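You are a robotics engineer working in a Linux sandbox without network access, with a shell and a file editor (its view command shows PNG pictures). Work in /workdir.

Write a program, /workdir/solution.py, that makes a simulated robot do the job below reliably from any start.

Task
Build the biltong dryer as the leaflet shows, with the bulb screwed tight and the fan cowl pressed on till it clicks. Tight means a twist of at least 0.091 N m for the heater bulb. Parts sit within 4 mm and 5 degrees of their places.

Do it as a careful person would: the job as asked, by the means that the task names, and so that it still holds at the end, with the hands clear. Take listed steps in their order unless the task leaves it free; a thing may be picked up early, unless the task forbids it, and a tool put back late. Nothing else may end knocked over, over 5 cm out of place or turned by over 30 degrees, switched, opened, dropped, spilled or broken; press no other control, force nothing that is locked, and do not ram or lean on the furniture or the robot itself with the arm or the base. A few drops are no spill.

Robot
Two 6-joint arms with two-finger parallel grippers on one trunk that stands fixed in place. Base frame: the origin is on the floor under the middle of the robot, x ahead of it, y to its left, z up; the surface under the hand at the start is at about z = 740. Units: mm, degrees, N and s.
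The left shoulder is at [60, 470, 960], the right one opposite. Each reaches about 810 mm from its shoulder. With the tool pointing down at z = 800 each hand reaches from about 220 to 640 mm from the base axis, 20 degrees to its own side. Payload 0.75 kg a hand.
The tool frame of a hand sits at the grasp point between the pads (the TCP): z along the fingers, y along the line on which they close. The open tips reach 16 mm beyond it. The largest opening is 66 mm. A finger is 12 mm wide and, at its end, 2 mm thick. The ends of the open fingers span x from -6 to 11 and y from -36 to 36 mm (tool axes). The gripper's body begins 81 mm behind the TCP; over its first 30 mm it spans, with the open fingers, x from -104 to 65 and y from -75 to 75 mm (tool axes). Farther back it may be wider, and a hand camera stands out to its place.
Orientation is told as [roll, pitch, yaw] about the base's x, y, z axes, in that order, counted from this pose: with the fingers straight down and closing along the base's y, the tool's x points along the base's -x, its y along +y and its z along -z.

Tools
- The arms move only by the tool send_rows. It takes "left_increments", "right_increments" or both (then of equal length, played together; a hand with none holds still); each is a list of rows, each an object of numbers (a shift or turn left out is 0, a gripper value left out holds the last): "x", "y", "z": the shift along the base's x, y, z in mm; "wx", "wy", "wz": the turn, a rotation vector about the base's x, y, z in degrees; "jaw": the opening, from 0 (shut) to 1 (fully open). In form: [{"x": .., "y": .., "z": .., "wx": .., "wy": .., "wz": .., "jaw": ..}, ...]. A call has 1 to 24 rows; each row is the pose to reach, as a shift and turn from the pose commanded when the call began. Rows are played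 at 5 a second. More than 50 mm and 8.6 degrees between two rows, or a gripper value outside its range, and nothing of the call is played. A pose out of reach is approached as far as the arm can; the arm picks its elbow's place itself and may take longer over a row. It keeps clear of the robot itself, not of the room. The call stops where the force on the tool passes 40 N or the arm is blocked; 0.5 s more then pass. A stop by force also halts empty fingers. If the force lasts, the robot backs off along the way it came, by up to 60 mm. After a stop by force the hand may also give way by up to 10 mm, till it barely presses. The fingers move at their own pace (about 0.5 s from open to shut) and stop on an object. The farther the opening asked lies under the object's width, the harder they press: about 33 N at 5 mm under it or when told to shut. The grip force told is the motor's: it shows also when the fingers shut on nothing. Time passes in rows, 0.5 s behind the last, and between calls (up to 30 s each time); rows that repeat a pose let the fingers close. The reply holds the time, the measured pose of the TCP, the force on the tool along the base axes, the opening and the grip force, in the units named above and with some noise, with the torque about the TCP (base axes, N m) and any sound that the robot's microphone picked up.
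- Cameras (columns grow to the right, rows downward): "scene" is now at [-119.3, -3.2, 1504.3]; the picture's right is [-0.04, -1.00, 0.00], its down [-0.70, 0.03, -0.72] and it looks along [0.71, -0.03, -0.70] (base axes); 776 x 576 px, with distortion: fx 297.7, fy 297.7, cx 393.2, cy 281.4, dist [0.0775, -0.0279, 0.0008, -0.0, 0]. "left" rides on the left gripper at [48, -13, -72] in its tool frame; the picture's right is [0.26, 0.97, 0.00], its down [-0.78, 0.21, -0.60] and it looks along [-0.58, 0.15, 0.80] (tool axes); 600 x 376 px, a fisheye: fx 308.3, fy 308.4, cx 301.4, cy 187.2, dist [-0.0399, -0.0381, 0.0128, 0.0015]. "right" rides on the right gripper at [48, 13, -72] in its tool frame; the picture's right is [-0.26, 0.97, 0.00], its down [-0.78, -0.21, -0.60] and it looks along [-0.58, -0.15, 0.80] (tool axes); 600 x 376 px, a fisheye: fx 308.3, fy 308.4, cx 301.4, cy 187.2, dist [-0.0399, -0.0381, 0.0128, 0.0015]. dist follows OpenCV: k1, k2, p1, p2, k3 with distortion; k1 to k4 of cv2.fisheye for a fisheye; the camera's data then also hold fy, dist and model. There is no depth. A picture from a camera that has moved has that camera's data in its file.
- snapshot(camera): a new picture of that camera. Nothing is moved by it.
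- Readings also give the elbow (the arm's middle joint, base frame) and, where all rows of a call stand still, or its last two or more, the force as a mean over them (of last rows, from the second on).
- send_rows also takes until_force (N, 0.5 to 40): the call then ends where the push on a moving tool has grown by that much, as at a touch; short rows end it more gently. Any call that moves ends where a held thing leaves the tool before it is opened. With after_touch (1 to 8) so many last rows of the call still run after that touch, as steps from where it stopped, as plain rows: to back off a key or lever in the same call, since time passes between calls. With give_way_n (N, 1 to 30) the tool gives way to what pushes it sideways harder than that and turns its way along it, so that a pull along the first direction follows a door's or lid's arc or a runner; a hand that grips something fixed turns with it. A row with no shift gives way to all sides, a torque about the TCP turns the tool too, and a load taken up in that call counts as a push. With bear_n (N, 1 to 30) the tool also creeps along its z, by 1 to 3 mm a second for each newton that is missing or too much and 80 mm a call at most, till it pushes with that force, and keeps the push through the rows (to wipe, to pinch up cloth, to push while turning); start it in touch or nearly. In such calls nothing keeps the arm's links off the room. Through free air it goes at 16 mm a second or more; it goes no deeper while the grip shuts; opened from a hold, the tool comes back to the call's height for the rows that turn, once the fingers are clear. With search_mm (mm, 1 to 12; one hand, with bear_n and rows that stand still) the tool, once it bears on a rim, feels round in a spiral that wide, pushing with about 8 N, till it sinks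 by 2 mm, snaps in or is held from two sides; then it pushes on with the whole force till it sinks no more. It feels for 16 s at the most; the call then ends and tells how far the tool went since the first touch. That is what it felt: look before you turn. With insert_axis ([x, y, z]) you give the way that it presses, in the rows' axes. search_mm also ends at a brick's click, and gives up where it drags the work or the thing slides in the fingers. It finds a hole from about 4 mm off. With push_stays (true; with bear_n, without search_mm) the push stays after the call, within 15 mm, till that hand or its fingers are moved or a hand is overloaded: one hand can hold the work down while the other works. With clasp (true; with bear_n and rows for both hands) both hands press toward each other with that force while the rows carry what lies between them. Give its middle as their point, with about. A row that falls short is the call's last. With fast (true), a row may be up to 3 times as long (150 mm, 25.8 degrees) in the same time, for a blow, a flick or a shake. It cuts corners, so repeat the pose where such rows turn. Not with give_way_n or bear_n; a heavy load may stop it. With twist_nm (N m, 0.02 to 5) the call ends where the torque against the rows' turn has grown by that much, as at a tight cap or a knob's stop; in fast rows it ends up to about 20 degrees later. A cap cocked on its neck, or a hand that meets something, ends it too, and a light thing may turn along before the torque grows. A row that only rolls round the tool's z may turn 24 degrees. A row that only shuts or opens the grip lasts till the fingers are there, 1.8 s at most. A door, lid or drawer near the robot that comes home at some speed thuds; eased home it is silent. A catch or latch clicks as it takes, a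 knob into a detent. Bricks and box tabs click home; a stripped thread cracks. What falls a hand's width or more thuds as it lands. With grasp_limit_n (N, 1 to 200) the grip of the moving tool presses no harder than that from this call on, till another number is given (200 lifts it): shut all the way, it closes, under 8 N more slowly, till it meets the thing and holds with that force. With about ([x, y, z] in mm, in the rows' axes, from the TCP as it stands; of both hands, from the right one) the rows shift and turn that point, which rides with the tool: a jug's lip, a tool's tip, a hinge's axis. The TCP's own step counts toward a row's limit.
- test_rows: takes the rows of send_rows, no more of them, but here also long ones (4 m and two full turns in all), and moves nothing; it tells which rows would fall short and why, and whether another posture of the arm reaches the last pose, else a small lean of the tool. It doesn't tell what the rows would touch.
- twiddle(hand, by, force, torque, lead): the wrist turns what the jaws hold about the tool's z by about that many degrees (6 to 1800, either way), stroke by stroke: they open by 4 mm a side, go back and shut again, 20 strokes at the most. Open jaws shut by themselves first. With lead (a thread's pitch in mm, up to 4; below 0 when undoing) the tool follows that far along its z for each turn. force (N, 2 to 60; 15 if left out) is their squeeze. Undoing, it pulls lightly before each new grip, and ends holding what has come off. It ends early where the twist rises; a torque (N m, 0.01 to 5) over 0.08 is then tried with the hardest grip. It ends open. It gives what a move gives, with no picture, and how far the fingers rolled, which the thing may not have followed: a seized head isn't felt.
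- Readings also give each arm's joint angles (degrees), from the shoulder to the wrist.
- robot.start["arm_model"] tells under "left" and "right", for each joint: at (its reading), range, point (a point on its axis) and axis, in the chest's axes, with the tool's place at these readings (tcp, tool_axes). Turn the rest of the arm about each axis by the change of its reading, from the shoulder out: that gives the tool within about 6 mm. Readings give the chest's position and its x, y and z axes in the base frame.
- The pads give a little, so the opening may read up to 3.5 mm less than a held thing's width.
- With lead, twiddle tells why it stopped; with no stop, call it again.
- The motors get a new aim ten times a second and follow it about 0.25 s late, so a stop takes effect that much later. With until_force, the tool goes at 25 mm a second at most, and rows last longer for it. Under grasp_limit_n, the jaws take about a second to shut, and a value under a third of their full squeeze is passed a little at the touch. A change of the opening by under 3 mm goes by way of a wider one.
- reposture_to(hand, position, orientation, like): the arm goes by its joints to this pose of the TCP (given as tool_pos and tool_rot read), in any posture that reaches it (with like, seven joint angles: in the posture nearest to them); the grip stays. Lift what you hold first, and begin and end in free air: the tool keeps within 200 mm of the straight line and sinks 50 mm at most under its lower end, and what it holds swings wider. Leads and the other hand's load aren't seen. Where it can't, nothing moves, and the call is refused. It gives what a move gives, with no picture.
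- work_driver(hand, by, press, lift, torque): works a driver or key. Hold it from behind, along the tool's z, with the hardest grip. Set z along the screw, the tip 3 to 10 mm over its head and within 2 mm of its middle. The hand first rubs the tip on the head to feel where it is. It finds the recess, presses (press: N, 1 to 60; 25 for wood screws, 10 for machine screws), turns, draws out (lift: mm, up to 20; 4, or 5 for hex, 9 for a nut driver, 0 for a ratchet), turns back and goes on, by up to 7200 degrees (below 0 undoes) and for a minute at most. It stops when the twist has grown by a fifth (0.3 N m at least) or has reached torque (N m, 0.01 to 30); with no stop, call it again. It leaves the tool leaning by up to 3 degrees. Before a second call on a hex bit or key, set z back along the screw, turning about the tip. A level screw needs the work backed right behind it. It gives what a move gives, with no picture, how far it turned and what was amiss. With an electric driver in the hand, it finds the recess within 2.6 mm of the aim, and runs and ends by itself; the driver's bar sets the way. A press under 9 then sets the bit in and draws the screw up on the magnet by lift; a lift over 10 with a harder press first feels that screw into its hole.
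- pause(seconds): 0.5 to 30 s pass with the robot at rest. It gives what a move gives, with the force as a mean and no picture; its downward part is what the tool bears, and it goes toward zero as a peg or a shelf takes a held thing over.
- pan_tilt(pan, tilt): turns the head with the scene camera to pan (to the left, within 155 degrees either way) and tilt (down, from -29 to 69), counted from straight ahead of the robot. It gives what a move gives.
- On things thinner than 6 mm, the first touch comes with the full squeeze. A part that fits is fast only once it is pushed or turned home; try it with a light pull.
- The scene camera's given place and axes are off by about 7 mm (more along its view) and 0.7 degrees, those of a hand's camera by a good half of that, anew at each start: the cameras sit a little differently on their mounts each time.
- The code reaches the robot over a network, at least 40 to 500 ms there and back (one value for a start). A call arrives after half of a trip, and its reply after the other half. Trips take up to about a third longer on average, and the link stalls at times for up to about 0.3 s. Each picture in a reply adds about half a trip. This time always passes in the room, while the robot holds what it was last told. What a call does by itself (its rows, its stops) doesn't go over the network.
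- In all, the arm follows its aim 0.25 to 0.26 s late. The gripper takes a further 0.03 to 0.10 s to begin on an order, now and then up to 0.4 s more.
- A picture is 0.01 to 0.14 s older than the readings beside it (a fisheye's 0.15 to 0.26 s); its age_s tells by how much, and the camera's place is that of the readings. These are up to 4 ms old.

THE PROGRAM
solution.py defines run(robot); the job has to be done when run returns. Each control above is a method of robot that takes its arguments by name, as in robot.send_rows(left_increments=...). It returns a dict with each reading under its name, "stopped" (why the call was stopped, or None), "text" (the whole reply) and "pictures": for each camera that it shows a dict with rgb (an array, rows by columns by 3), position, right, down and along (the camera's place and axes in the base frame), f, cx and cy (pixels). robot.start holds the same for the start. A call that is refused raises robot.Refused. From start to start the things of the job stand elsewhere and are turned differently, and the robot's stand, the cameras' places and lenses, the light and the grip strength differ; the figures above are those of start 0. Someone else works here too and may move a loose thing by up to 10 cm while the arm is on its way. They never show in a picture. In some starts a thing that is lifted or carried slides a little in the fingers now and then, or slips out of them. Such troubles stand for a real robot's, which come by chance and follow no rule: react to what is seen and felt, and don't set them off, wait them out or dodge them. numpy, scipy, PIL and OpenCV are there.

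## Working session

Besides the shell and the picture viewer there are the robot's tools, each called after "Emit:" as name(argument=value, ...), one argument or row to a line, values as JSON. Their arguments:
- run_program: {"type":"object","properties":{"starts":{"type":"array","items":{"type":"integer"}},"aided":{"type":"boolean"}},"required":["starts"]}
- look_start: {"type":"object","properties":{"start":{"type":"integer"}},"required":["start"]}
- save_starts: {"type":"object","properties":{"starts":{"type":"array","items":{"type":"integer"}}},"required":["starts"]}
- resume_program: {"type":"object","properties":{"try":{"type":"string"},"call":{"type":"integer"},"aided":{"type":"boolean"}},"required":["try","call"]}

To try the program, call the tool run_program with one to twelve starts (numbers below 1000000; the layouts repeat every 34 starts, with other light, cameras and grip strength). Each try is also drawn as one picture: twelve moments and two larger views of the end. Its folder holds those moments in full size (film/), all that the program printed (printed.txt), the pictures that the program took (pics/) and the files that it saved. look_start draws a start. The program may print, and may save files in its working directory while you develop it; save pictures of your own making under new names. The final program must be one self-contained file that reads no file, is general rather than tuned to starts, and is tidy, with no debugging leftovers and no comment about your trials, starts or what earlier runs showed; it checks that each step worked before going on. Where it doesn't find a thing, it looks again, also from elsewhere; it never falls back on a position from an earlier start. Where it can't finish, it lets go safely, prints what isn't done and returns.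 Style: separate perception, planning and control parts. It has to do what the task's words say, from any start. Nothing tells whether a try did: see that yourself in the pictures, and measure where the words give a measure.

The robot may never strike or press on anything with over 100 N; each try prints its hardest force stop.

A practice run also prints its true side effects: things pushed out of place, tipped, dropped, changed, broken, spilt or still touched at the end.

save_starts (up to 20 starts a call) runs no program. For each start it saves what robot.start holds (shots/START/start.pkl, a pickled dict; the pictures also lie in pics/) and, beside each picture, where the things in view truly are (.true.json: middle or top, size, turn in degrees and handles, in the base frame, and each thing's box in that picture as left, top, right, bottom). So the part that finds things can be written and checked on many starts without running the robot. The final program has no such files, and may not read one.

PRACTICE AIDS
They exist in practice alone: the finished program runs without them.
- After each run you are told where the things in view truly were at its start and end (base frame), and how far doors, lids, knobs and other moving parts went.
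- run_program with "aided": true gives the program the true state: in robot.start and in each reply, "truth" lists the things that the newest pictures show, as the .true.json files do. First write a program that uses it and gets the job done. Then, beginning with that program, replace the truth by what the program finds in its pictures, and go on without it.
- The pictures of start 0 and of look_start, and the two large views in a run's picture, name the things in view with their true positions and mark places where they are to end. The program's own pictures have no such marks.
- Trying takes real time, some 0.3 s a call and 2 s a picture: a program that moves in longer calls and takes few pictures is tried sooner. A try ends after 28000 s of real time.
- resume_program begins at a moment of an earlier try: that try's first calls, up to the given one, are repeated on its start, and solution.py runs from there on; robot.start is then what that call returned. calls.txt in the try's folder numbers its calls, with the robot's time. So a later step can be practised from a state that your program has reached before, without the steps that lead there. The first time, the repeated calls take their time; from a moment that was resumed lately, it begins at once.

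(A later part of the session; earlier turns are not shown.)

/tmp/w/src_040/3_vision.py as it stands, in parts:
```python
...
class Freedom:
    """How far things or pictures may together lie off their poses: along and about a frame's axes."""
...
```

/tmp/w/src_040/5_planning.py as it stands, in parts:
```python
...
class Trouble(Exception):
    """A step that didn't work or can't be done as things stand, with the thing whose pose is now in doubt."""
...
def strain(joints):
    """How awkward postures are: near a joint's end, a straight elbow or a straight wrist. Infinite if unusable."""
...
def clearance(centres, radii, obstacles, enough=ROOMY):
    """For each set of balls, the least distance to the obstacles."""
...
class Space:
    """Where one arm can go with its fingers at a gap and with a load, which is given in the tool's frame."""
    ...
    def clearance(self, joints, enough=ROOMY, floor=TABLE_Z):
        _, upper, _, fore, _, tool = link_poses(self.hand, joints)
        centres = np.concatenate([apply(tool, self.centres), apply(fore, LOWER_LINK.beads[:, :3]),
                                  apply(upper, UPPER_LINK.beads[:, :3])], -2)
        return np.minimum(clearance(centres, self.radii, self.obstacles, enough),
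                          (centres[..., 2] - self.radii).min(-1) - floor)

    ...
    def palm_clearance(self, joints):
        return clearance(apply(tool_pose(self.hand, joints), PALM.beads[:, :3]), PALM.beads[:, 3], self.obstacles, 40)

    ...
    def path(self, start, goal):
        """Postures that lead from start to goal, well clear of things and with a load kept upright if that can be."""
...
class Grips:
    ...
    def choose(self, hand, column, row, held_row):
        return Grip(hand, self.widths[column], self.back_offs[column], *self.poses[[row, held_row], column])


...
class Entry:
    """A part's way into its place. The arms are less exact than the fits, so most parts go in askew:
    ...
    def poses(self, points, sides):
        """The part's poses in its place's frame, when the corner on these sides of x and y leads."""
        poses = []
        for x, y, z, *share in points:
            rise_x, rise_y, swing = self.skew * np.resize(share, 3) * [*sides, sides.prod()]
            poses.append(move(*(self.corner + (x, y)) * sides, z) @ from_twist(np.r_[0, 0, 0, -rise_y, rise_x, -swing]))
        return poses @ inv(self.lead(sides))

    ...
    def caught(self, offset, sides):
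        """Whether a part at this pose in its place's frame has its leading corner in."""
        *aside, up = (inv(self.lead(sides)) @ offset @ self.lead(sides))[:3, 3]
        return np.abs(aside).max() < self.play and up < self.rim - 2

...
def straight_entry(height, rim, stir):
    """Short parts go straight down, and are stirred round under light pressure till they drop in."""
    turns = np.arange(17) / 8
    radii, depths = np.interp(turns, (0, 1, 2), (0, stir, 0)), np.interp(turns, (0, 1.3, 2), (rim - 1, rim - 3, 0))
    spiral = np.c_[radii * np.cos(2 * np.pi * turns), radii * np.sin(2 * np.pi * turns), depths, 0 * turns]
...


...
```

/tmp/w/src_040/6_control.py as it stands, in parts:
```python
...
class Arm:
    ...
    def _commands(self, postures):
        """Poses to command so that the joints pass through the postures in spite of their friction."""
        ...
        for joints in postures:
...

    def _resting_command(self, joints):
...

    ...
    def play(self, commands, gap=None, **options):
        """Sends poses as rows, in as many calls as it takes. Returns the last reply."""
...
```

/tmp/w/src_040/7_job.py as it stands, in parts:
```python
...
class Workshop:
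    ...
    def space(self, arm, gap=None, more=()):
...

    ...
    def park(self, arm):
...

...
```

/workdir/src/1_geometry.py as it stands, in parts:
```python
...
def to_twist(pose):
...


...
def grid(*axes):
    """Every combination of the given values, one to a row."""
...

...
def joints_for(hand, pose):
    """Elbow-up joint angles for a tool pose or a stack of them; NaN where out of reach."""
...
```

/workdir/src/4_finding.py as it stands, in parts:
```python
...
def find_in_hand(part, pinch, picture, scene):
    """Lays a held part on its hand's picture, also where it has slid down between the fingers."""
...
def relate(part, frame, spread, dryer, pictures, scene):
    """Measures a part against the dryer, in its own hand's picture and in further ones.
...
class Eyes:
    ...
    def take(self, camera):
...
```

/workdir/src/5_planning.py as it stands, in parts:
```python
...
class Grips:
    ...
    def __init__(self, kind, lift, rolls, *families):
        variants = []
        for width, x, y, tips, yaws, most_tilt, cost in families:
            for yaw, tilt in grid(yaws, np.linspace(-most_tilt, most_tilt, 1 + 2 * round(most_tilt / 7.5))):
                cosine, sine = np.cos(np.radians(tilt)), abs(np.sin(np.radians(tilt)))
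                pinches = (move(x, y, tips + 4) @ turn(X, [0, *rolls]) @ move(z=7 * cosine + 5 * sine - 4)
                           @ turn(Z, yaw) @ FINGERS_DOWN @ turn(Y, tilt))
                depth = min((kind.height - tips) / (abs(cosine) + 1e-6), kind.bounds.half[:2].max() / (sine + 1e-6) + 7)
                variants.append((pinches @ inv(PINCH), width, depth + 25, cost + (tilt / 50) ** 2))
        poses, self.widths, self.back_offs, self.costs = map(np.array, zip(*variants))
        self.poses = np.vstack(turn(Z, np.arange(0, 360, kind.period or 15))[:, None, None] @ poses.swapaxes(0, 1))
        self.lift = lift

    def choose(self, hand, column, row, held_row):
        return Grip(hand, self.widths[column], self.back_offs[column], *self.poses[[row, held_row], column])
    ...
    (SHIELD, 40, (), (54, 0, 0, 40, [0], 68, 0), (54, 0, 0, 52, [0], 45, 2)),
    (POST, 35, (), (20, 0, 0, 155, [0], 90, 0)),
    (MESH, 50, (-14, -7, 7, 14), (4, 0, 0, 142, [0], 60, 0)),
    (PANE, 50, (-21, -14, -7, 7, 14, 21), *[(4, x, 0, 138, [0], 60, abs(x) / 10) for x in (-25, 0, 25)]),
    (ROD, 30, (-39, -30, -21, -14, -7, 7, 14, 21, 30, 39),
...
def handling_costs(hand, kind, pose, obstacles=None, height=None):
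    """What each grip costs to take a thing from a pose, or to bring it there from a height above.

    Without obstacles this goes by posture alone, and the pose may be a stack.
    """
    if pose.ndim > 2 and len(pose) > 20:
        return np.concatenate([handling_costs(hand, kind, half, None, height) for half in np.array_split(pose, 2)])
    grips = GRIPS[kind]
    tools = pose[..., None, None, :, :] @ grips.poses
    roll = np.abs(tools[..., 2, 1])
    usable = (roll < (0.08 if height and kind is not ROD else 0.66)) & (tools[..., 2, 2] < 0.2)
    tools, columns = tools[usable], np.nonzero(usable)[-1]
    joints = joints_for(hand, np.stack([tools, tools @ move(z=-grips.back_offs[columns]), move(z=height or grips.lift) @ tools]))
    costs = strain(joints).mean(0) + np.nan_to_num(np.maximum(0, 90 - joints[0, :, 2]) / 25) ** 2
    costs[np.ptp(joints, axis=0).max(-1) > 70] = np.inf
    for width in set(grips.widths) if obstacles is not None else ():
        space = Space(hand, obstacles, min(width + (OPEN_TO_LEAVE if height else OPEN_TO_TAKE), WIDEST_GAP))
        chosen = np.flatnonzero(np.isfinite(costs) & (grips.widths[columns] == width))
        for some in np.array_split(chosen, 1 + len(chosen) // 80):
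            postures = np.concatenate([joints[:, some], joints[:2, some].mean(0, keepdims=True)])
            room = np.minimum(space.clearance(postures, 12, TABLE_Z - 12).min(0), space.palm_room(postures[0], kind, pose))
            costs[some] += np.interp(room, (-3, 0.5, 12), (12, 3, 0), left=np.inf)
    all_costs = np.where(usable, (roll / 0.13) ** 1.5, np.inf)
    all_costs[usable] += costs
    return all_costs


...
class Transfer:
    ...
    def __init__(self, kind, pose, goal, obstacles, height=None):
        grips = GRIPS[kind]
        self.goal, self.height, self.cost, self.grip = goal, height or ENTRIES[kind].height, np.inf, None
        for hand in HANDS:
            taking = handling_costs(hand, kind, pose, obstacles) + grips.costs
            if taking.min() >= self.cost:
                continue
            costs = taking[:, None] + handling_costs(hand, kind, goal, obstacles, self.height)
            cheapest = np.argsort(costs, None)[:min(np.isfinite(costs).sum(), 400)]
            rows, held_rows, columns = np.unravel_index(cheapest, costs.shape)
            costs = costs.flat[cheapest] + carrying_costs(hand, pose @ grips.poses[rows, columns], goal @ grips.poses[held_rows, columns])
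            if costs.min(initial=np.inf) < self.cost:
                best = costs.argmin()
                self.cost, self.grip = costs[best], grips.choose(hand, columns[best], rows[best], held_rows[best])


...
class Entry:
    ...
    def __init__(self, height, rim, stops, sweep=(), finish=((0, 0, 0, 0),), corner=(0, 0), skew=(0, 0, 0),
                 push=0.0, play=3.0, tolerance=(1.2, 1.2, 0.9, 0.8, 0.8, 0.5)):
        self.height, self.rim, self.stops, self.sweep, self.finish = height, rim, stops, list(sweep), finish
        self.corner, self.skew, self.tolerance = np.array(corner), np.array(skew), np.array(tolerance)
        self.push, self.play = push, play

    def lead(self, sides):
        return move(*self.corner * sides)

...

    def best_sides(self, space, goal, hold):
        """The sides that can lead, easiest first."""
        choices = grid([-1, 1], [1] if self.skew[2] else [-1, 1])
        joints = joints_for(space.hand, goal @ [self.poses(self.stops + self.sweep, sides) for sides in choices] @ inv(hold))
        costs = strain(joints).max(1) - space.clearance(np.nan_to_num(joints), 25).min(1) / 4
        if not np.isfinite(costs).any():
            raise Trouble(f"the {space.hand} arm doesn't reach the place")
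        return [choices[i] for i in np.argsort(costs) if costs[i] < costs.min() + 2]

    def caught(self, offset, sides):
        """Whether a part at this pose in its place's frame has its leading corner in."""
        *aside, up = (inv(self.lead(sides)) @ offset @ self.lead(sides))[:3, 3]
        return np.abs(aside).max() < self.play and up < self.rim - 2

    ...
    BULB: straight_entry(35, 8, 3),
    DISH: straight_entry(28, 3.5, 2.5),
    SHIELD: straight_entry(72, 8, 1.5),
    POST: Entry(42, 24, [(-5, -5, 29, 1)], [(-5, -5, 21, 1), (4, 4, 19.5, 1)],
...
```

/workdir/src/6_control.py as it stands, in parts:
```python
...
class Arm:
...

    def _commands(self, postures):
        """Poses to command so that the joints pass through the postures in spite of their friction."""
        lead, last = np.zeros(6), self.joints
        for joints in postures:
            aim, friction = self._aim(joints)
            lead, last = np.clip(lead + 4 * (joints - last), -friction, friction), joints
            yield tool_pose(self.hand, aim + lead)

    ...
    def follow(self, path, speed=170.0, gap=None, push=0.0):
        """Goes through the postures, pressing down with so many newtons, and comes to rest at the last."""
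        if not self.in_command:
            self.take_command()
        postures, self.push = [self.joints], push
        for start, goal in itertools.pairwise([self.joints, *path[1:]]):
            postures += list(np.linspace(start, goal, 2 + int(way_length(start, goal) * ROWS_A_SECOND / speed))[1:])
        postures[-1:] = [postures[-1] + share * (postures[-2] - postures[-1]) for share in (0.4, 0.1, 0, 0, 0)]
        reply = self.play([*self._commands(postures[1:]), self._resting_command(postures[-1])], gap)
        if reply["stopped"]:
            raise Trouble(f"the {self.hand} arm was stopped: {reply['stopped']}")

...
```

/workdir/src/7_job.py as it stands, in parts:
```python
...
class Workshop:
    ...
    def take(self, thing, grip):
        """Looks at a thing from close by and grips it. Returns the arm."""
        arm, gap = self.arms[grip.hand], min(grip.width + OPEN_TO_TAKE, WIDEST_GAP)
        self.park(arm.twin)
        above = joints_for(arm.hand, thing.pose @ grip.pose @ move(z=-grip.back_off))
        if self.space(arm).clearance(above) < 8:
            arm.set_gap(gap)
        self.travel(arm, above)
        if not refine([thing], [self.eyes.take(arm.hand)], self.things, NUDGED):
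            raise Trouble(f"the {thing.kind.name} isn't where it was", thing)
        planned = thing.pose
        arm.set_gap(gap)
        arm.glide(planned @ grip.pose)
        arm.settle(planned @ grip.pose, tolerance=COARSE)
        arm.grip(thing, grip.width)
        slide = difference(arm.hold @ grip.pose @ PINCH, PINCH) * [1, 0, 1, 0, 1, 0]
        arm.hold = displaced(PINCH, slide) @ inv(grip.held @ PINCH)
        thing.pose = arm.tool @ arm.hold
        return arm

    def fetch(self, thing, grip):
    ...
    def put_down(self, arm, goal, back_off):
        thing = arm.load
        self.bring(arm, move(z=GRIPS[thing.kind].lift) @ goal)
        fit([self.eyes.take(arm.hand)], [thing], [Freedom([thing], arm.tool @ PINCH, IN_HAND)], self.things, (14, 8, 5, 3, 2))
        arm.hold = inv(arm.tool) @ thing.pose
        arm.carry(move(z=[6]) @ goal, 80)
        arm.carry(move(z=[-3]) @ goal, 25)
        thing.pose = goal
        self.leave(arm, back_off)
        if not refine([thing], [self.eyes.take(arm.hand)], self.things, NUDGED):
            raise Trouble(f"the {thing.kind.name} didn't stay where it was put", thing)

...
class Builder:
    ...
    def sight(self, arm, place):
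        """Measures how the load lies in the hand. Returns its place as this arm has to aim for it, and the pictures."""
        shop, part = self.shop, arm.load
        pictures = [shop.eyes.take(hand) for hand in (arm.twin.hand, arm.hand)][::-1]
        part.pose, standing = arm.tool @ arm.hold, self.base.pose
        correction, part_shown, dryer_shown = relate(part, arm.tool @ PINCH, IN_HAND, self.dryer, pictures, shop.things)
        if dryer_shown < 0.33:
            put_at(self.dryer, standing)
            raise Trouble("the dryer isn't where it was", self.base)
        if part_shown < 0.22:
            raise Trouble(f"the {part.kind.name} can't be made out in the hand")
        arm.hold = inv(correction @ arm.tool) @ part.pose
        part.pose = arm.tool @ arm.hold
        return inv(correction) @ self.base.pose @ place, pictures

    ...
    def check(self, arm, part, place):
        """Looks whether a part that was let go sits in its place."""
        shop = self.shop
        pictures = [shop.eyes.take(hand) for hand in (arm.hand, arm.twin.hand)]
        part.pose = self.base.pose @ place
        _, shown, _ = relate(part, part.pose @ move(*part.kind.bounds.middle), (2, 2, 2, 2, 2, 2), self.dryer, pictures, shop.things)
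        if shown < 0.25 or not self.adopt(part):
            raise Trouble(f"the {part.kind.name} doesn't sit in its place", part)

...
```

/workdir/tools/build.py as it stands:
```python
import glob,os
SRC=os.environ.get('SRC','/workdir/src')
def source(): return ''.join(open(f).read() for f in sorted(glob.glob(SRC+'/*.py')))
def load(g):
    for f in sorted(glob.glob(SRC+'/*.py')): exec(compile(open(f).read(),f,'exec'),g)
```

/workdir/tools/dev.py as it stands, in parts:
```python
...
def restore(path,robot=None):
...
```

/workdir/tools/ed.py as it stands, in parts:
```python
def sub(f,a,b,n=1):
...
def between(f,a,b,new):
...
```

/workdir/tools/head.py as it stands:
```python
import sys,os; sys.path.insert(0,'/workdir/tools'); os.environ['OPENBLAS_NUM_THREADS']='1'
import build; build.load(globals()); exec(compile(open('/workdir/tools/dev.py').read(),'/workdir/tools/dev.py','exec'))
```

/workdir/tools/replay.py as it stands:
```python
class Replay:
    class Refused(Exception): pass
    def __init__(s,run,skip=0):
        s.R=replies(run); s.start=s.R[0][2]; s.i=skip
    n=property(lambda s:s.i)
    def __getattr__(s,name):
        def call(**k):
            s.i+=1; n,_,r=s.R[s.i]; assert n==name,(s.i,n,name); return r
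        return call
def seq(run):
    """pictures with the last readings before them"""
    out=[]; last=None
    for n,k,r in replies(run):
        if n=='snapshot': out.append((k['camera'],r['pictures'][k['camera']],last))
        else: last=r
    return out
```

```bash
cd /workdir; cat tools/posts.py; python tools/posts.py 040 4 26 2>&1 | cut -c1-200 | head -90
```

```text
import os; os.environ['STDOUT']='1'
exec(open('/workdir/tools/head.py').read())
import re,glob
V=lambda s: np.array([float(x) for x in re.search(r'\[(.*?)\]',s)[1].split()])
def lead(v):
    s=np.array([np.sign(v[4]),-np.sign(v[3])]); return (apply(from_twist(v),np.r_[10*s,0][None])[0]-np.r_[10*s,0])*np.r_[s,1],s
for f in sorted(glob.glob('/workdir/runs/%s*/log.txt'%sys.argv[1])):
    on=False;out=[];k=0
    for l in open(f):
        if l[0]=='#': call=l.split()[0]
        if l.startswith('TAKE'):
            if on and k>int(sys.argv[2]): print(f.split('/')[3][9:],*out[:int(sys.argv[3])])
            on='post' in l; out=[call,l.split('[]')[-1].strip()[:14]]; k=0
        if not on: continue
        if 'SIGHT' in l or 'CARRIED' in l:
            v=V(l); c=l.strip()[0]; k+=c=='S'
            if abs(v[3:5]).max()>7:
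                p,s=lead(v)
                if v[2]<30 or c=='C': out.append('%s(%.0f,%.0f,%.0f)'%(c,*p))
                elif v[2]<40: out.append('|'+''.join('-+'[int(x>0)] for x in s))
            elif c=='C': out.append('F(%.0f,%.0f,%.0f)'%tuple(v[:3]))
68 #323 right tilt 29  |++ C(1,1,18) S(0,-3,18) S(0,-2,18) S(5,0,21) |-+ C(3,3,19) S(3,0,19) S(-0,2,22) S(3,1,20) |-- C(2,4,18) S(2,-1,18) F(8,-14,24) |++ C(-0,0,18) S(-0,-2,17) F(1,1,-0)
68 #414 right tilt 37  |-- C(4,-1,18) S(-1,-1,18) F(16,-2,25) |-- C(4,-1,18) S(-1,-1,19) F(16,-2,25) |-- C(3,-1,18) S(-1,-1,19) F(17,-2,25) |-- C(3,-1,19) S(-1,-1,19) F(15,-2,25) |++ C(7,2,20) S(-1,-2
73 #322 left tilt 75 r |+- C(2,3,18) S(2,-2,19) S(2,-2,19) S(2,-2,21) |-- C(-0,2,20) S(-3,-2,21) S(-1,-0,23) S(-1,0,24) |-+ C(3,3,23) S(1,3,24) S(2,3,24) S(1,3,24) |-- C(-1,0,19) S(-3,-2,19) S(-1,-0,2
73 #427 right tilt 37  |+- C(1,3,18) S(-1,-1,19) F(4,16,24) |+- C(-0,4,18) S(-1,-1,18) F(1,17,24) |+- C(-0,3,18) S(-1,-1,18) F(1,16,24) |+- C(-1,2,17) S(-1,-2,18) F(-1,3,1)
74 #322 right tilt 45  |-- C(3,-1,18) S(-6,-5,21) S(-1,3,24) S(-1,4,24) |-- C(4,-2,18) S(-1,-1,19) F(14,-2,24) |-- C(4,-1,18) S(-5,-2,20) S(0,6,24) S(0,5,24) |-- C(2,-1,19) S(-3,-2,20) S(0,6,24) S(0,6
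75 #308 right tilt 75  |-+ C(3,1,19) S(-2,-0,18) F(10,-2,26) |-+ C(4,2,18) S(-3,1,19) S(-2,-0,19) S(-1,0,20) F(3,-1,2)
75 #370 right tilt 37  |++ C(4,-0,19) S(-2,-1,19) S(-3,-1,18) S(-2,-1,20) F(1,-0,1)
75 #453 right tilt 52  |-- C(3,-1,16) S(-6,-2,18) S(-0,-1,19) F(14,-2,25) |-- C(3,-0,19) S(-8,-2,18) S(-2,5,23) S(1,6,22) |-- C(2,-3,19) S(-5,-3,19) S(1,2,22) F(4,1,-0)
80 #360 right tilt 29  |++ C(2,-1,19) S(-1,-1,19) F(2,0,5) |-- C(3,-2,17) S(-1,-2,17) S(1,0,22) S(1,-1,22) F(2,1,0)
88 #258 right tilt 29  |-- C(3,3,22) S(1,2,21) S(2,1,23) S(1,3,22) |-+ C(2,2,19) S(-2,1,19) F(-2,2,2)
88 #306 right tilt 29  |+- C(0,2,18) S(-3,-6,20) S(4,1,24) S(4,1,24) |-+ C(1,3,18) S(0,-1,19) F(-1,3,1)
91 #309 right tilt 45  |-- C(2,0,17) S(-3,-1,18) S(-4,1,21) S(1,4,24) |-- C(4,-1,15) S(-2,-1,16) S(-0,1,23) S(-2,-0,19) |-- C(4,-1,18) S(-2,-1,19) F(4,1,0)
95 #330 right tilt 45  |+- C(-1,6,17) S(-1,-1,19) F(1,15,24) |-+ C(2,8,22) S(0,8,24) S(2,7,24) S(6,9,26) |+- C(0,5,19) S(-1,-6,21) S(5,-1,25) S(6,-2,25) |+- C(-0,6,17) S(-1,-1,19) F(1,15,24) |+- C(2,6
95 #504 right tilt 45  |+- C(2,1,20) S(-1,1,19) F(4,13,25) |-+ C(1,4,19) S(-1,-2,18) F(-1,1,0)
96 #291 right tilt 59  |+- C(4,1,29) |+- |+- S(3,4,26) |+- |-- C(3,0,27) |-- |-- |-- |-- |-+ C(-4,8,29) |-+ |-+ |-+ |-- C(-1,2,27) S(-2,2,25) S(-2,2,25) S(-2,2,25) |+- C(3,0,26)
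```

```bash
cd /workdir; for f in $(grep -l "slipped out" runs/0[234]*/log.txt); do echo "== $f"; grep -E "^#|TROUBLE|^TAKE" $f | grep -B4 -m1 "slipped out" | sed -E 's/cpu[0-9.]+ //; s/F \[[^]]*\]//' | cut -c1-210; done | head -90
```

```text
== runs/036_start25/log.txt
#111 send r 12 t302.7 [485.1, -178.1, 918.8]  gap 33.5   
#112 send r 2 t304.1 [485.1, -178.0, 919.0]  gap 19.7   
#113 send r 10 t307.0 [487.9, -176.4, 958.9]  gap 19.1   
#114 send r 15 t308.4 [465.0, -150.0, 993.8]  gap 0.0  stopped in row 4 (right hand): the held thing left the tool; CM 
TROUBLE the post slipped out of the fingers
== runs/036_start27/log.txt
#41 send l 3 t134.0 [504.6, 118.6, 790.9]  gap 58.1   
#42 send l 2 t135.2 [504.8, 118.6, 791.1]  gap 45.2   
#43 send l 17 t139.3 [487.7, 119.8, 793.0]  gap 44.6   
#44 send l 17 t141.7 [436.5, 122.8, 796.5]  gap 0.0  stopped in row 9 (left hand): the held thing left the tool; CM 
TROUBLE the base slipped out of the fingers
== runs/036_start30/log.txt
#77 send l 3 t246.7 [424.0, 172.9, 790.0]  gap 57.9   
#78 send l 2 t248.4 [424.1, 172.4, 790.1]  gap 43.8   
#79 send l 22 t253.9 [439.7, 134.8, 791.1]  gap 44.5   
#80 send l 21 t259.1 [353.1, 71.1, 796.2]  gap 28.7   
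TROUBLE the base slipped out of the fingers
== runs/037_start35/log.txt
#89 send l 11 t241.6 [681.7, 259.1, 794.9]  gap 57.9   
#90 send l 3 t243.0 [680.1, 259.7, 792.6]  gap 57.9   
#91 send l 2 t244.4 [680.3, 259.4, 792.8]  gap 45.4   
#92 send l 18 t249.2 [631.6, 242.0, 788.5]  gap 0.2  stopped in row 18 (left hand): the held thing left the tool; CM 
TROUBLE the base slipped out of the fingers
== runs/037_start37/log.txt
#78 send l 3 t198.7 [520.8, 90.8, 789.2]  gap 58.7   
#79 send l 2 t199.9 [520.7, 90.3, 789.4]  gap 45.3   
#80 send l 22 t204.9 [451.1, 76.6, 787.8]  gap 44.4   
#81 send l 20 t207.7 [396.7, 58.8, 789.0]  gap 0.0  stopped in row 12 (left hand): the held thing left the tool; CM 
TROUBLE the base slipped out of the fingers
== runs/037_start38/log.txt
#723 send l 3 t1861.8 [330.1, 313.4, 780.2]  gap 66.1   
#724 send l 2 t1863.4 [330.1, 313.6, 780.3]  gap 49.4   
#725 send l 13 t1867.3 [331.4, 311.6, 814.3]  gap 49.4   
#726 send l 16 t1869.9 [337.8, 305.8, 942.7]  gap 0.0  stopped in row 7 (left hand): the held thing left the tool; CM 
TROUBLE the lid slipped out of the fingers
== runs/037_start39/log.txt
#80 send l 2 t218.2 [643.9, 184.8, 792.7]  gap 44.1   
#81 send l 14 t221.8 [588.4, 188.4, 791.0]  gap 44.1   
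#82 send l 13 t225.0 [553.3, 189.0, 790.0]  gap 44.1   
#83 send l 20 t228.4 [513.6, 177.6, 788.3]  gap 0.0  stopped in row 14 (left hand): the held thing left the tool; CM 
TROUBLE the base slipped out of the fingers
== runs/037_start42/log.txt
#100 send l 3 t254.1 [569.2, 145.0, 788.3]  gap 58.5   
#101 send l 2 t255.3 [569.1, 144.8, 788.3]  gap 45.3   
#102 send l 17 t259.3 [514.7, 182.0, 789.9]  gap 45.3   
#103 send l 17 t262.5 [437.3, 170.5, 787.2]  gap 0.3  stopped in row 13 (left hand): the held thing left the tool; CM 
TROUBLE the base slipped out of the fingers
== runs/037_start44/log.txt
#58 send l 11 t161.0 [522.1, 100.5, 793.9]  gap 58.9   
#59 send l 3 t162.2 [523.7, 102.3, 793.7]  gap 58.9   
#60 send l 2 t163.4 [523.6, 102.0, 793.8]  gap 44.0   
#61 send l 23 t168.1 [531.9, 104.1, 797.6]  gap 0.0  stopped in row 21 (left hand): the held thing left the tool; CM 
TROUBLE the base slipped out of the fingers
== runs/039_start35/log.txt
#124 snapshot {'camera': 'left'}
#125 send l 15 t347.6 [506.6, 170.2, 786.9]  gap 45.1   
#126 snapshot {'camera': 'left'}
#127 send l 16 t349.7 [492.7, 166.8, 804.4]  gap 0.0  stopped in row 5 (left hand): the held thing left the tool; CM 
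TROUBLE the base slipped out of the fingers
== runs/039_start39/log.txt
#64 snapshot {'camera': 'left'}
#65 send l 19 t187.0 [532.6, 176.5, 794.1]  gap 44.0   
#66 snapshot {'camera': 'left'}
#67 send l 21 t190.8 [498.4, 177.6, 803.1]  gap 29.0  stopped in row 14 (left hand): the held thing left the tool; CM 
TROUBLE the base slipped out of the fingers
== runs/040_start80/log.txt
#284 snapshot {'camera': 'right'}
#285 send r 13 t717.8 [484.5, -484.4, 794.5]  gap 66.0   
#286 send r 2 t719.8 [484.9, -484.6, 795.3]  gap 52.9   
#287 send r 12 t722.8 [484.5, -486.4, 836.7]  gap 0.1  stopped in row 11 (right hand): the held thing left the tool; CM 
TROUBLE the shield slipped out of the fingers
== runs/040_start84/log.txt
#262 send l 3 t662.3 [527.6, -55.1, 908.9]  gap 34.0   
#263 send l 3 t663.7 [527.9, -54.4, 905.4]  gap 34.0   
#264 send l 2 t665.1 [527.9, -54.5, 906.6]  gap 19.7   
#265 send l 10 t667.8 [529.6, -55.9, 952.3]  gap 0.0  stopped in row 10 (left hand): the held thing left the tool; CM 
TROUBLE the post slipped out of the fingers
== runs/040_start91/log.txt
#878 send r 2 t1737.9 [266.3, -280.2, 760.3]  gap 38.9   
#879 send r 13 t1741.2 [264.7, -281.3, 789.1]  gap 38.9   
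#880 send r 13 t1744.5 [368.2, -50.8, 1049.2]  gap 39.1   
#881 send r 13 t1746.4 [361.0, 21.3, 1025.7]  gap 0.2  stopped in row 7 (right hand): the held thing left the tool; CM 
TROUBLE the fan slipped out of the fingers
```

```bash
cd /workdir; cat tools/dump.py tools/ed.py tools/sum.py; ls /tmp/w/d; ls /tmp/w/d/040_start96 | wc -l; df -h /tmp /workdir | tail -2
```

```text
# dump.py SOLUTION RUN... : replays runs (SRC=their sources) and dumps the arguments of the fitting calls
exec(open('/workdir/tools/head.py').read().replace('import build;','import build;'))
sol=open(sys.argv[1]).read().split('\n',1)[1]; RUN=sys.argv[2]
exec(open('/workdir/tools/trace.py').read()); exec(open('/workdir/tools/replay.py').read())
os.makedirs('/tmp/w/d/'+RUN,exist_ok=True); os.chdir('/tmp/w/d/'+RUN)
shot=lambda *a:None; ck=lambda *a:None
rp=Replay(RUN)
class Spy:
    def __new__(c,r,n=0): return r
class Args: pass
def dumping(name):
    f=globals()[name]
    def g(*a):
        who=sys._getframe(1).f_code.co_name
        with open('%04d_%s_%s.pkl'%(rp.n,name,who),'wb') as o: _P(o).dump(a)
        return f(*a)
    globals()[name]=g
for n in('relate','post_top'): dumping(n)
checkpoint=lambda *a:None
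exec(sol); run(rp)
def sub(f,a,b,n=1):
    import glob
    p=glob.glob('/workdir/src/%s_*'%f)[0] if isinstance(f,int) else f; s=open(p).read()
    assert s.count(a)>=1 and (n!=1 or s.count(a)==1),(s.count(a),a)
    open(p,'w').write(s.replace(a,b))
def between(f,a,b,new):
    import glob
    p=glob.glob('/workdir/src/%s_*'%f)[0] if isinstance(f,int) else f; s=open(p).read()
    assert s.count(a)==1,(s.count(a),a)
    i=s.index(a); j=s.index(b,i) if b else len(s)
    open(p,'w').write(s[:i]+new+s[j:])
import re,glob,sys
for f in sorted(glob.glob('/workdir/runs/%s*/log.txt'%sys.argv[1])):
    out=[];n=0;call=0;aside=False
    for l in open(f):
        if l[0]=='#': call=int(l.split()[0][1:])
        if l.startswith('ASIDE'): aside=True
        if l.startswith('TAKE'): out.append(l.split()[1][:4]+('>' if aside else '')); n=0; aside=False
        if 'SIGHT' in l: n+=1
        if l.startswith('INSERTED'): out[-1]+=str(n)
        if l.startswith('TROUBLE'): out.append('[%d %s]'%(call,l[12:60].strip()))
        if l.startswith('DONE'): out.append('DONE')
    print(f.split('/')[3][4:],*out)
037_start34
037_start35
037_start37
037_start38
037_start42
037_start43
037_start44
040_start75
040_start96
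73
/dev/vda        252G   12G   70G  15% /
/dev/vda        252G   12G   70G  15% /
```

```bash
cd /workdir; cat > /tmp/w/f.py <<'E'
import os; os.environ['STDOUT']='1'
exec(open('/workdir/tools/head.py').read())
import glob
for run in sys.argv[1:]:
  n=0;t0=time.time()
  for f in sorted(glob.glob('/tmp/w/d/%s/*_relate_sight.pkl'%run))[::int(os.environ.get('STEP',1))]:
    try: part,frame,spread,dryer,pics,scene=restore(f)
    except Exception as e: print('ERR',e); break
    p0=part.pose; find_in_hand(part,frame,pics[0],scene); n+=1
    if part.pose is not p0:
        d1=to_twist(inv(p0)@part.pose).round(1); _,q,_=relate(part,frame,spread,dryer,pics,scene); d2=to_twist(inv(p0)@part.pose).round(1)
        part,frame,spread,dryer,pics,scene=restore(f); _,q0,_=relate(part,frame,spread,dryer,pics,scene); d0=to_twist(inv(p0)@part.pose).round(1)
        print(run,os.path.basename(f)[:4],part.kind.name,'new %.2f'%q,d2,'old %.2f'%q0,d0)
  print(run,n,'%.1f'%((time.time()-t0)/max(n,1)))
E
python /tmp/w/f.py 040_start96 037_start34 037_start42 > /tmp/w/f1.txt 2>&1 & python /tmp/w/f.py 040_start75 037_start35 037_start38 > /tmp/w/f2.txt 2>&1; wait; cat /tmp/w/f1.txt /tmp/w/f2.txt | cut -c1-170 | head -70
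```

```text
040_start96 0304 post new 0.76 [  0.3  -1.6 -18.8  -0.6   0.    0.3] old 0.56 [ 0.8 -2.7 -2.9 -1.2 -0.2  0.5]
040_start96 0315 post new 0.85 [  4.6 -11.3 -17.3  -3.1  -1.2   0.1] old 0.64 [ 3.7 -9.3 -1.8 -2.6 -0.9  0.3]
040_start96 0318 post new 0.85 [ -0.1  -5.2 -16.   -1.3   0.2  -0.3] old 0.64 [-0.7 -3.4 -1.1 -0.9  0.4  0.2]
040_start96 0321 post new 0.84 [ -0.   -5.3 -15.4  -1.3   0.3  -0.4] old 0.64 [-0.3 -4.2 -2.5 -1.1  0.4  0.1]
040_start96 0324 post new 0.84 [ -0.2  -3.8 -13.7  -0.7   0.4  -0.1] old 0.65 [-0.1 -3.9 -1.3 -0.9  0.4  0.1]
040_start96 0327 post new 0.83 [  2.    0.1 -12.8   0.4  -0.4  -0.3] old 0.65 [ 1.4  1.1  0.4  0.9 -0.2  0.2]
040_start96 0338 post new 0.77 [ -3.2 -11.1 -14.1  -3.3   0.9  -0.2] old 0.60 [ -2.8 -10.7  -0.6  -3.    0.9  -0. ]
040_start96 0341 post new 0.76 [  1.2  -2.3 -13.7  -0.7  -0.5   0.1] old 0.59 [ 1.5 -3.3  0.2 -0.5 -0.5  0.2]
040_start96 0344 post new 0.76 [  0.2  -4.5 -13.4  -1.5  -0.2  -0.1] old 0.59 [ 0.2 -3.6  1.4 -0.7  0.   0.1]
040_start96 0347 post new 0.74 [  0.   -5.3 -13.1  -1.7  -0.1  -0.2] old 0.59 [ 0.2 -4.9  2.4 -1.2  0.   0. ]
040_start96 0350 post new 0.75 [ -0.7  -1.1 -15.2  -0.6   0.2  -0.1] old 0.60 [-0.4 -1.5  0.6 -0.1  0.3 -0.1]
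040_start96 0362 post new 0.64 [  1.4  -4.3 -13.3  -1.3  -0.6  -0.2] old 0.50 [ 0.8 -2.  -1.2 -0.1 -0.3  0.1]
040_start96 0365 post new 0.63 [  2.9 -12.1 -11.3  -4.1  -0.9  -0.2] old 0.50 [ 1.9 -8.6 -2.9 -2.8 -0.6  0.2]
040_start96 0368 post new 0.66 [ 2.3 -7.5 -9.7 -2.4 -0.7 -0.1] old 0.50 [ 1.7 -5.3 -0.5 -1.5 -0.5  0.2]
040_start96 0371 post new 0.67 [  3.1  -8.4 -11.3  -3.   -1.2  -0.1] old 0.54 [ 2.2 -6.   1.2 -1.6 -0.7  0. ]
040_start96 0377 post new 0.82 [ -1.8  -3.9 -11.7  -1.5   0.6  -0.7] old 0.70 [-0.8 -5.7 -2.5 -2.2  0.4 -0.2]
040_start96 0382 post new 0.77 [-1.2  0.9 -9.8  0.7  0.4 -0.4] old 0.66 [-0.3 -1.3 -0.9 -0.2  0.1 -0.1]
040_start96 0385 post new 0.72 [-1.4  6.7 -9.2  2.7  0.6 -0.4] old 0.60 [ 1.  -2.2 -2.8 -0.9 -0.4  0.1]
040_start96 0388 post new 0.75 [-1.5  8.5 -7.7  3.7  0.6 -0.5] old 0.61 [ 0.9 -0.1 -1.5  0.3 -0.3 -0.1]
040_start96 0391 post new 0.78 [-1.9  8.4 -7.7  3.7  0.8 -0.5] old 0.59 [ 0.7 -0.1 -1.5  0.3 -0.2 -0.1]
040_start96 0394 post new 0.76 [-2.4  6.9 -7.4  3.4  1.  -0.4] old 0.61 [-0.2 -0.9 -1.4  0.   0.  -0. ]
040_start96 0398 post new 0.88 [-1.   6.5 -7.   3.4  1.  -0.7] old 0.72 [ 0.2  3.9  2.   2.1  0.4 -0.2]
040_start96 0401 post new 0.83 [-4.5  7.2 -8.7  3.3  2.  -0.4] old 0.62 [ 0.9 -3.1 -0.9 -0.7  0.  -0.4]
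040_start96 0404 post new 0.83 [-4.  10.1 -7.2  4.3  1.8 -0. ] old 0.61 [ 0.7  0.6 -0.4  0.1 -0.1 -0.1]
040_start96 0407 post new 0.86 [-3.9  9.6 -6.9  4.6  1.9  0.1] old 0.62 [ 1.   0.2 -0.3  0.5 -0.1 -0.2]
040_start96 0430 post new 0.74 [-0.4 -1.  -9.1  0.5  0.3  0.3] old 0.65 [ 0.4 -3.1 -0.5 -0.5  0.   0.3]
040_start96 0436 post new 0.87 [-1.   0.7 -9.   0.8  0.5 -0.2] old 0.73 [ 0.2 -1.6 -0.8 -0.2  0.1  0.1]
040_start96 0447 post new 0.77 [-1.4  0.9 -8.7  1.1  0.5 -0.1] old 0.66 [ 0.  -1.8  1.4 -0.   0.1 -0. ]
040_start96 0450 post new 0.78 [-0.6  5.1 -8.6  2.3  0.2 -0.3] old 0.61 [ 1.5 -1.1 -0.2 -0.1 -0.5 -0. ]
040_start96 0453 post new 0.79 [-1.2  7.1 -7.8  3.2  0.5 -0.4] old 0.61 [ 1.6 -1.7 -1.2 -0.2 -0.5 -0.1]
040_start96 0456 post new 0.80 [-0.6  8.9 -7.8  3.7  0.3 -0.3] old 0.62 [ 1.8  2.   1.7  1.3 -0.5 -0.2]
040_start96 0459 post new 0.77 [-2.   4.7 -9.2  2.4  0.7 -0.1] old 0.63 [-1.   2.3 -0.2  1.3  0.3  0.1]
040_start96 0464 post new 0.88 [-0.1  0.7 -8.9  1.   0.5 -0.4] old 0.72 [ 1.  -1.3 -0.8  0.   0.1 -0. ]
040_start96 0467 post new 0.83 [-5.   9.6 -8.2  3.9  2.1 -0.2] old 0.66 [ 0.4 -0.3 -0.9  0.   0.1 -0.3]
040_start96 0470 post new 0.84 [-4.   8.7 -7.6  3.8  1.8 -0.1] old 0.61 [ 1.3 -1.2 -0.1 -0.2 -0.1 -0.2]
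040_start96 0473 post new 0.83 [-3.5  9.3 -7.6  4.2  1.8  0. ] old 0.63 [ 1.9 -1.   0.  -0.1 -0.3 -0.1]
040_start96 0476 post new 0.86 [-4.   9.5 -7.3  4.4  1.9  0.1] old 0.63 [-1.2  4.2 -0.1  1.7  0.5  0.1]
040_start96 0486 post new 0.78 [-0.4 -5.1 -8.1 -0.5  0.5  0.3] old 0.66 [ 1.  -8.1  0.8 -2.   0.   0.4]
040_start96 0489 post new 0.74 [ 0.6 -5.6 -8.1 -0.9  0.   0.2] old 0.64 [ 1.9 -8.7 -0.5 -2.4 -0.5  0.2]
040_start96 66 0.3
037_start34 15 0.1
037_start42 0407 mesh panel new 0.82 [-3.7  0.4 -3.1  0.1  0.3 -2.4] old 0.85 [-4.   0.5 -3.2  0.1  0.3 -2.3]
037_start42 99 0.1
040_start75 51 0.2
037_start35 0371 notched pane new 0.51 [ 0.3 -0.6 -0.3 -0.3 -0.  -0.2] old 0.52 [ 0.7 -0.6 -0.4 -0.3 -0.2 -0.1]
037_start35 63 0.1
037_start38 75 0.1
```

```bash
cd /workdir; cat > /tmp/w/e.py <<'E'
exec(open('/workdir/tools/ed.py').read())
# control: preload
sub(6,'''    def _commands(self, postures):
        """Poses to command so that the joints pass through the postures in spite of their friction."""
        lead, last = np.zeros(6), self.joints
''','''    def _commands(self, postures, lead=0.0):
        """Poses to command so that the joints pass through the postures, each ahead by the joints' friction."""
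        last = self.joints
''')
sub(6,'''        reply = self.play([*self._commands(postures[1:]), self._resting_command(postures[-1])], gap)
''','''        reply = self.play([*self._commands(postures, 4 * (postures[2] - postures[0])), self._resting_command(postures[-1])], gap)
''')
# planning: used grips, entry room
sub(5,'''        self.lift = lift

''','''        self.lift, self.tried = lift, {hand: [] for hand in HANDS}

    def repeats(self, hand, tools):
        """How often each tool pose, or one much like it, has been tried on this kind."""
        return sum((norm(tools[:, :3, 3] - tool[:3, 3], axis=1) < 25) & (norm((tools - tool)[:, :3, :3], axis=(1, 2)) < 0.6)
                   for tool in self.tried[hand])

''')
sub(5,'''    costs[np.ptp(joints, axis=0).max(-1) > 70] = np.inf
''','''    costs += 0 if height else 4 * grips.repeats(hand, tools)
    costs[np.ptp(joints, axis=0).max(-1) > 70] = np.inf
''')
sub(5,'(POST, 35, ()','(POST, 45, ()'); sub(5,'(MESH, 50,','(MESH, 58,'); sub(5,'(PANE, 50,','(PANE, 58,')
sub(5,'''            if costs.min(initial=np.inf) < self.cost:
                best = costs.argmin()
                self.cost, self.grip = costs[best], grips.choose(hand, columns[best], rows[best], held_rows[best])
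''','''            space = Space(hand, obstacles, 0)
            for i in itertools.takewhile(lambda i: costs[i] < self.cost, np.argsort(costs)[:30]):
                grip = grips.choose(hand, columns[i], rows[i], held_rows[i])
                cost = costs[i] + (0 if height else ENTRIES[kind].side_costs(space, goal, inv(grip.held)).min())
                if cost < self.cost:
                    self.cost, self.grip = cost, grip
''')
between(5,'    def best_sides(self','    def caught(','''    def side_costs(self, space, goal, hold):
        """For each choice of leading sides, how much more awkward and cramped the skew makes it for the arm."""
        joints = joints_for(space.hand, goal @ self.ways @ inv(hold))
        room = space.palm_clearance(np.nan_to_num(joints)).min(1)
        straight = min(strain(joints_for(space.hand, goal @ inv(hold))), 10)
        return np.maximum(0, strain(joints).max(1) - straight) + np.interp(room, (-5, 5, 25), (12, 3, 0), left=np.inf)

    def best_sides(self, space, goal, hold):
        """The sides that can lead, easiest first."""
        costs = self.side_costs(space, goal, hold)
        if not np.isfinite(costs).any():
            raise Trouble(f"the {space.hand} arm doesn't reach the place")
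        costs -= space.clearance(np.nan_to_num(joints_for(space.hand, goal @ self.ways @ inv(hold))), 25).min(1) / 4
        return [self.choices[i] for i in np.argsort(costs) if costs[i] < costs.min() + 2]

''')
sub(5,'''        self.push, self.play = push, play
''','''        self.push, self.play = push, play
        self.choices = grid(*[[-1, 1] if reach else [1] for reach in corner])
        self.ways = np.array([self.poses(self.stops + self.sweep, sides) for sides in self.choices])
''')
sub(5,'''    DISH: straight_entry(28, 3.5, 2.5),
''','''    DISH: Entry(28, 4.5, [(-3, -3, 9, 1), (-3, -3, 1.5, 1)], [(4, 4, 0.5, 1), (4, 4, 0.5, 0)], corner=(22.7, 37.2),
                skew=(8, 5, 0), push=0.5),
''')
# job
sub(7,'''        arm, gap = self.arms[grip.hand], min(grip.width + OPEN_TO_TAKE, WIDEST_GAP)
        self.park(arm.twin)
''','''        arm, gap = self.arms[grip.hand], min(grip.width + OPEN_TO_TAKE, WIDEST_GAP)
        if arm.load or arm.twin.load:
            raise Trouble("a hand is still full")
        GRIPS[thing.kind].tried[arm.hand].append(thing.pose @ grip.pose)
        self.park(arm.twin)
''')
sub(7,'''        thing.pose = arm.tool @ arm.hold
        return arm
''','''        arm.origin, thing.pose = planned @ grip.pose @ inv(grip.held), arm.tool @ arm.hold
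        return arm
''')
sub(7,'''        fit([self.eyes.take(arm.hand)], [thing], [Freedom([thing], arm.tool @ PINCH, IN_HAND)], self.things, (14, 8, 5, 3, 2))
''','''        picture = self.eyes.take(arm.hand)
        find_in_hand(thing, arm.tool @ PINCH, picture, self.things)
        fit([picture], [thing], [Freedom([thing], arm.tool @ PINCH, IN_HAND)], self.things, (14, 8, 5, 3, 2))
''')
sub(7,'''        correction, part_shown, dryer_shown =''','''        find_in_hand(part, arm.tool @ PINCH, pictures[0], shop.things)
        correction, part_shown, dryer_shown =''')
sub(7,'(2, 2, 2, 2, 2, 2), self.dryer','SEATED[part.kind], self.dryer')
E
python /tmp/w/e.py; cat tools/dry.py; cat tools/build.py
```

```text
# kinematic dry run from survey checkpoints: python tools/dry.py [-v] [-sSEED] starts...
import os,sys,glob,time; os.environ['STDOUT']='1'
exec(open('/workdir/tools/head.py').read())
V='-v' in sys.argv; SEED=([int(a[2:]) for a in sys.argv if a.startswith('-s')]+[0])[0]; rng=np.random.default_rng(SEED)
Arm.push=0.0; Arm.in_command=True
class R:
    n=0
    class Refused(Exception): pass
    def __getattr__(s,n): return lambda **k: dict(stopped=None,text='click')
def put(a,j,noise=0):
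    a.reading=j-a.calibration.offsets+rng.normal(0,noise,6)
    if a.load: a.load.pose=a.tool@a.hold
def follow(a,path,speed=170,gap=None,push=0.0):
    assert np.isfinite(path[-1]).all(); put(a,path[-1],.15); a.push=push
    if gap is not None: a.gap=gap
Arm.follow=follow
Arm.settle=lambda a,goal,offset=np.eye(4),tolerance=None: put(a,joints_for(a.hand,goal@inv(offset)),.05)
def sg(a,g): a.gap=min(g,WIDEST_GAP)
Arm.set_gap=sg
def grip(a,t,w): a.gap=w-1; a.origin=t.pose; a.load,a.hold,a.held_gap=t,inv(a.tool)@t.pose,a.gap
Arm.grip=grip; Arm.play=lambda a,*x,**k: dict(stopped='twist_nm' in k,text='click')
Arm.press=lambda a,*x: setattr(a,'heard_click',True)
Eyes.take=lambda s,c: None
refine=lambda *a,**k: True; fit=lambda *a,**k: []; relate=lambda *a,**k:(np.eye(4),1,1)
Builder.bulb_height=lambda s,a,b: 31
Builder.check=lambda s,arm,part,place: (setattr(part,'pose',s.base.pose@place),s.adopt(part))
Builder.span=lambda *a: np.zeros(2)
Workshop.find_again=lambda *a: None; Workshop.look_for=lambda *a: None
Arm.heard_click=False; Builder.base_is_set=True; Builder.bulb_is_tight=False
EV=[]
for e in ENTRIES.values(): e.play=12
_b=Workshop.fetch
def fetch(s,t,g):
    tr=sys._getframe(1).f_locals['transfer']
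    EV.append('%s%s%.0f'%(t.kind.name.split()[-1][:4] if t.kind is not MESH else 'mesh',tr.grip.hand[0].upper() if sys._getframe(1).f_code.co_name=='add' else '>',tr.cost))
    if V: print(EV[-1],desc(t),'tilt %d'%lean(tr.grip.pose),tr.goal[:3,3].round())
    return _b(s,t,g)
Workshop.fetch=fetch
def _t(self,*a): EV.append('!(%s)'%a[0]); Exception.__init__(self,*a)
Trouble.__init__=_t
def survey_ck(n):
    fs=[f for f in glob.glob('/workdir/runs/*_start*/ck*.pkl') if int(f.split('start')[1].split('/')[0])%34==n and int(f.split('ck')[-1][:-4])<58]
    return sorted(fs,key=lambda f:(f.split('_start')[0],-int(f.split('ck')[-1][:-4])))[-1]
def load(n):
    o=restore(survey_ck(n) if isinstance(n,int) else n,R()); b=o if isinstance(o,Builder) else Builder(o)
    for a,t in itertools.permutations(b.shop.arms.values()): a.twin=t
    for t in b.shop.things: level(t)
    return b
if __name__=='__main__':
  for n in [a for a in sys.argv[1:] if a[0]!='-']:
    EV.clear(); t=time.time(); b=load(int(n) if n.isdigit() else n)
    try:
        if n.isdigit(): b.set_base(); EV.append('@%d,%d,%d'%(*b.base.pose[:2,3],bearing(b.base.pose[:3,0])))
        b.go_on()
    except Exception as e:
        EV.append('FAILED')
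        if V or not isinstance(e,Trouble): traceback.print_exc()
    print(n,'%.0fs'%(time.time()-t),' '.join(EV),flush=True)
import glob,os
SRC=os.environ.get('SRC','/workdir/src')
def source(): return ''.join(open(f).read() for f in sorted(glob.glob(SRC+'/*.py')))
def load(g):
    for f in sorted(glob.glob(SRC+'/*.py')): exec(compile(open(f).read(),f,'exec'),g)
```

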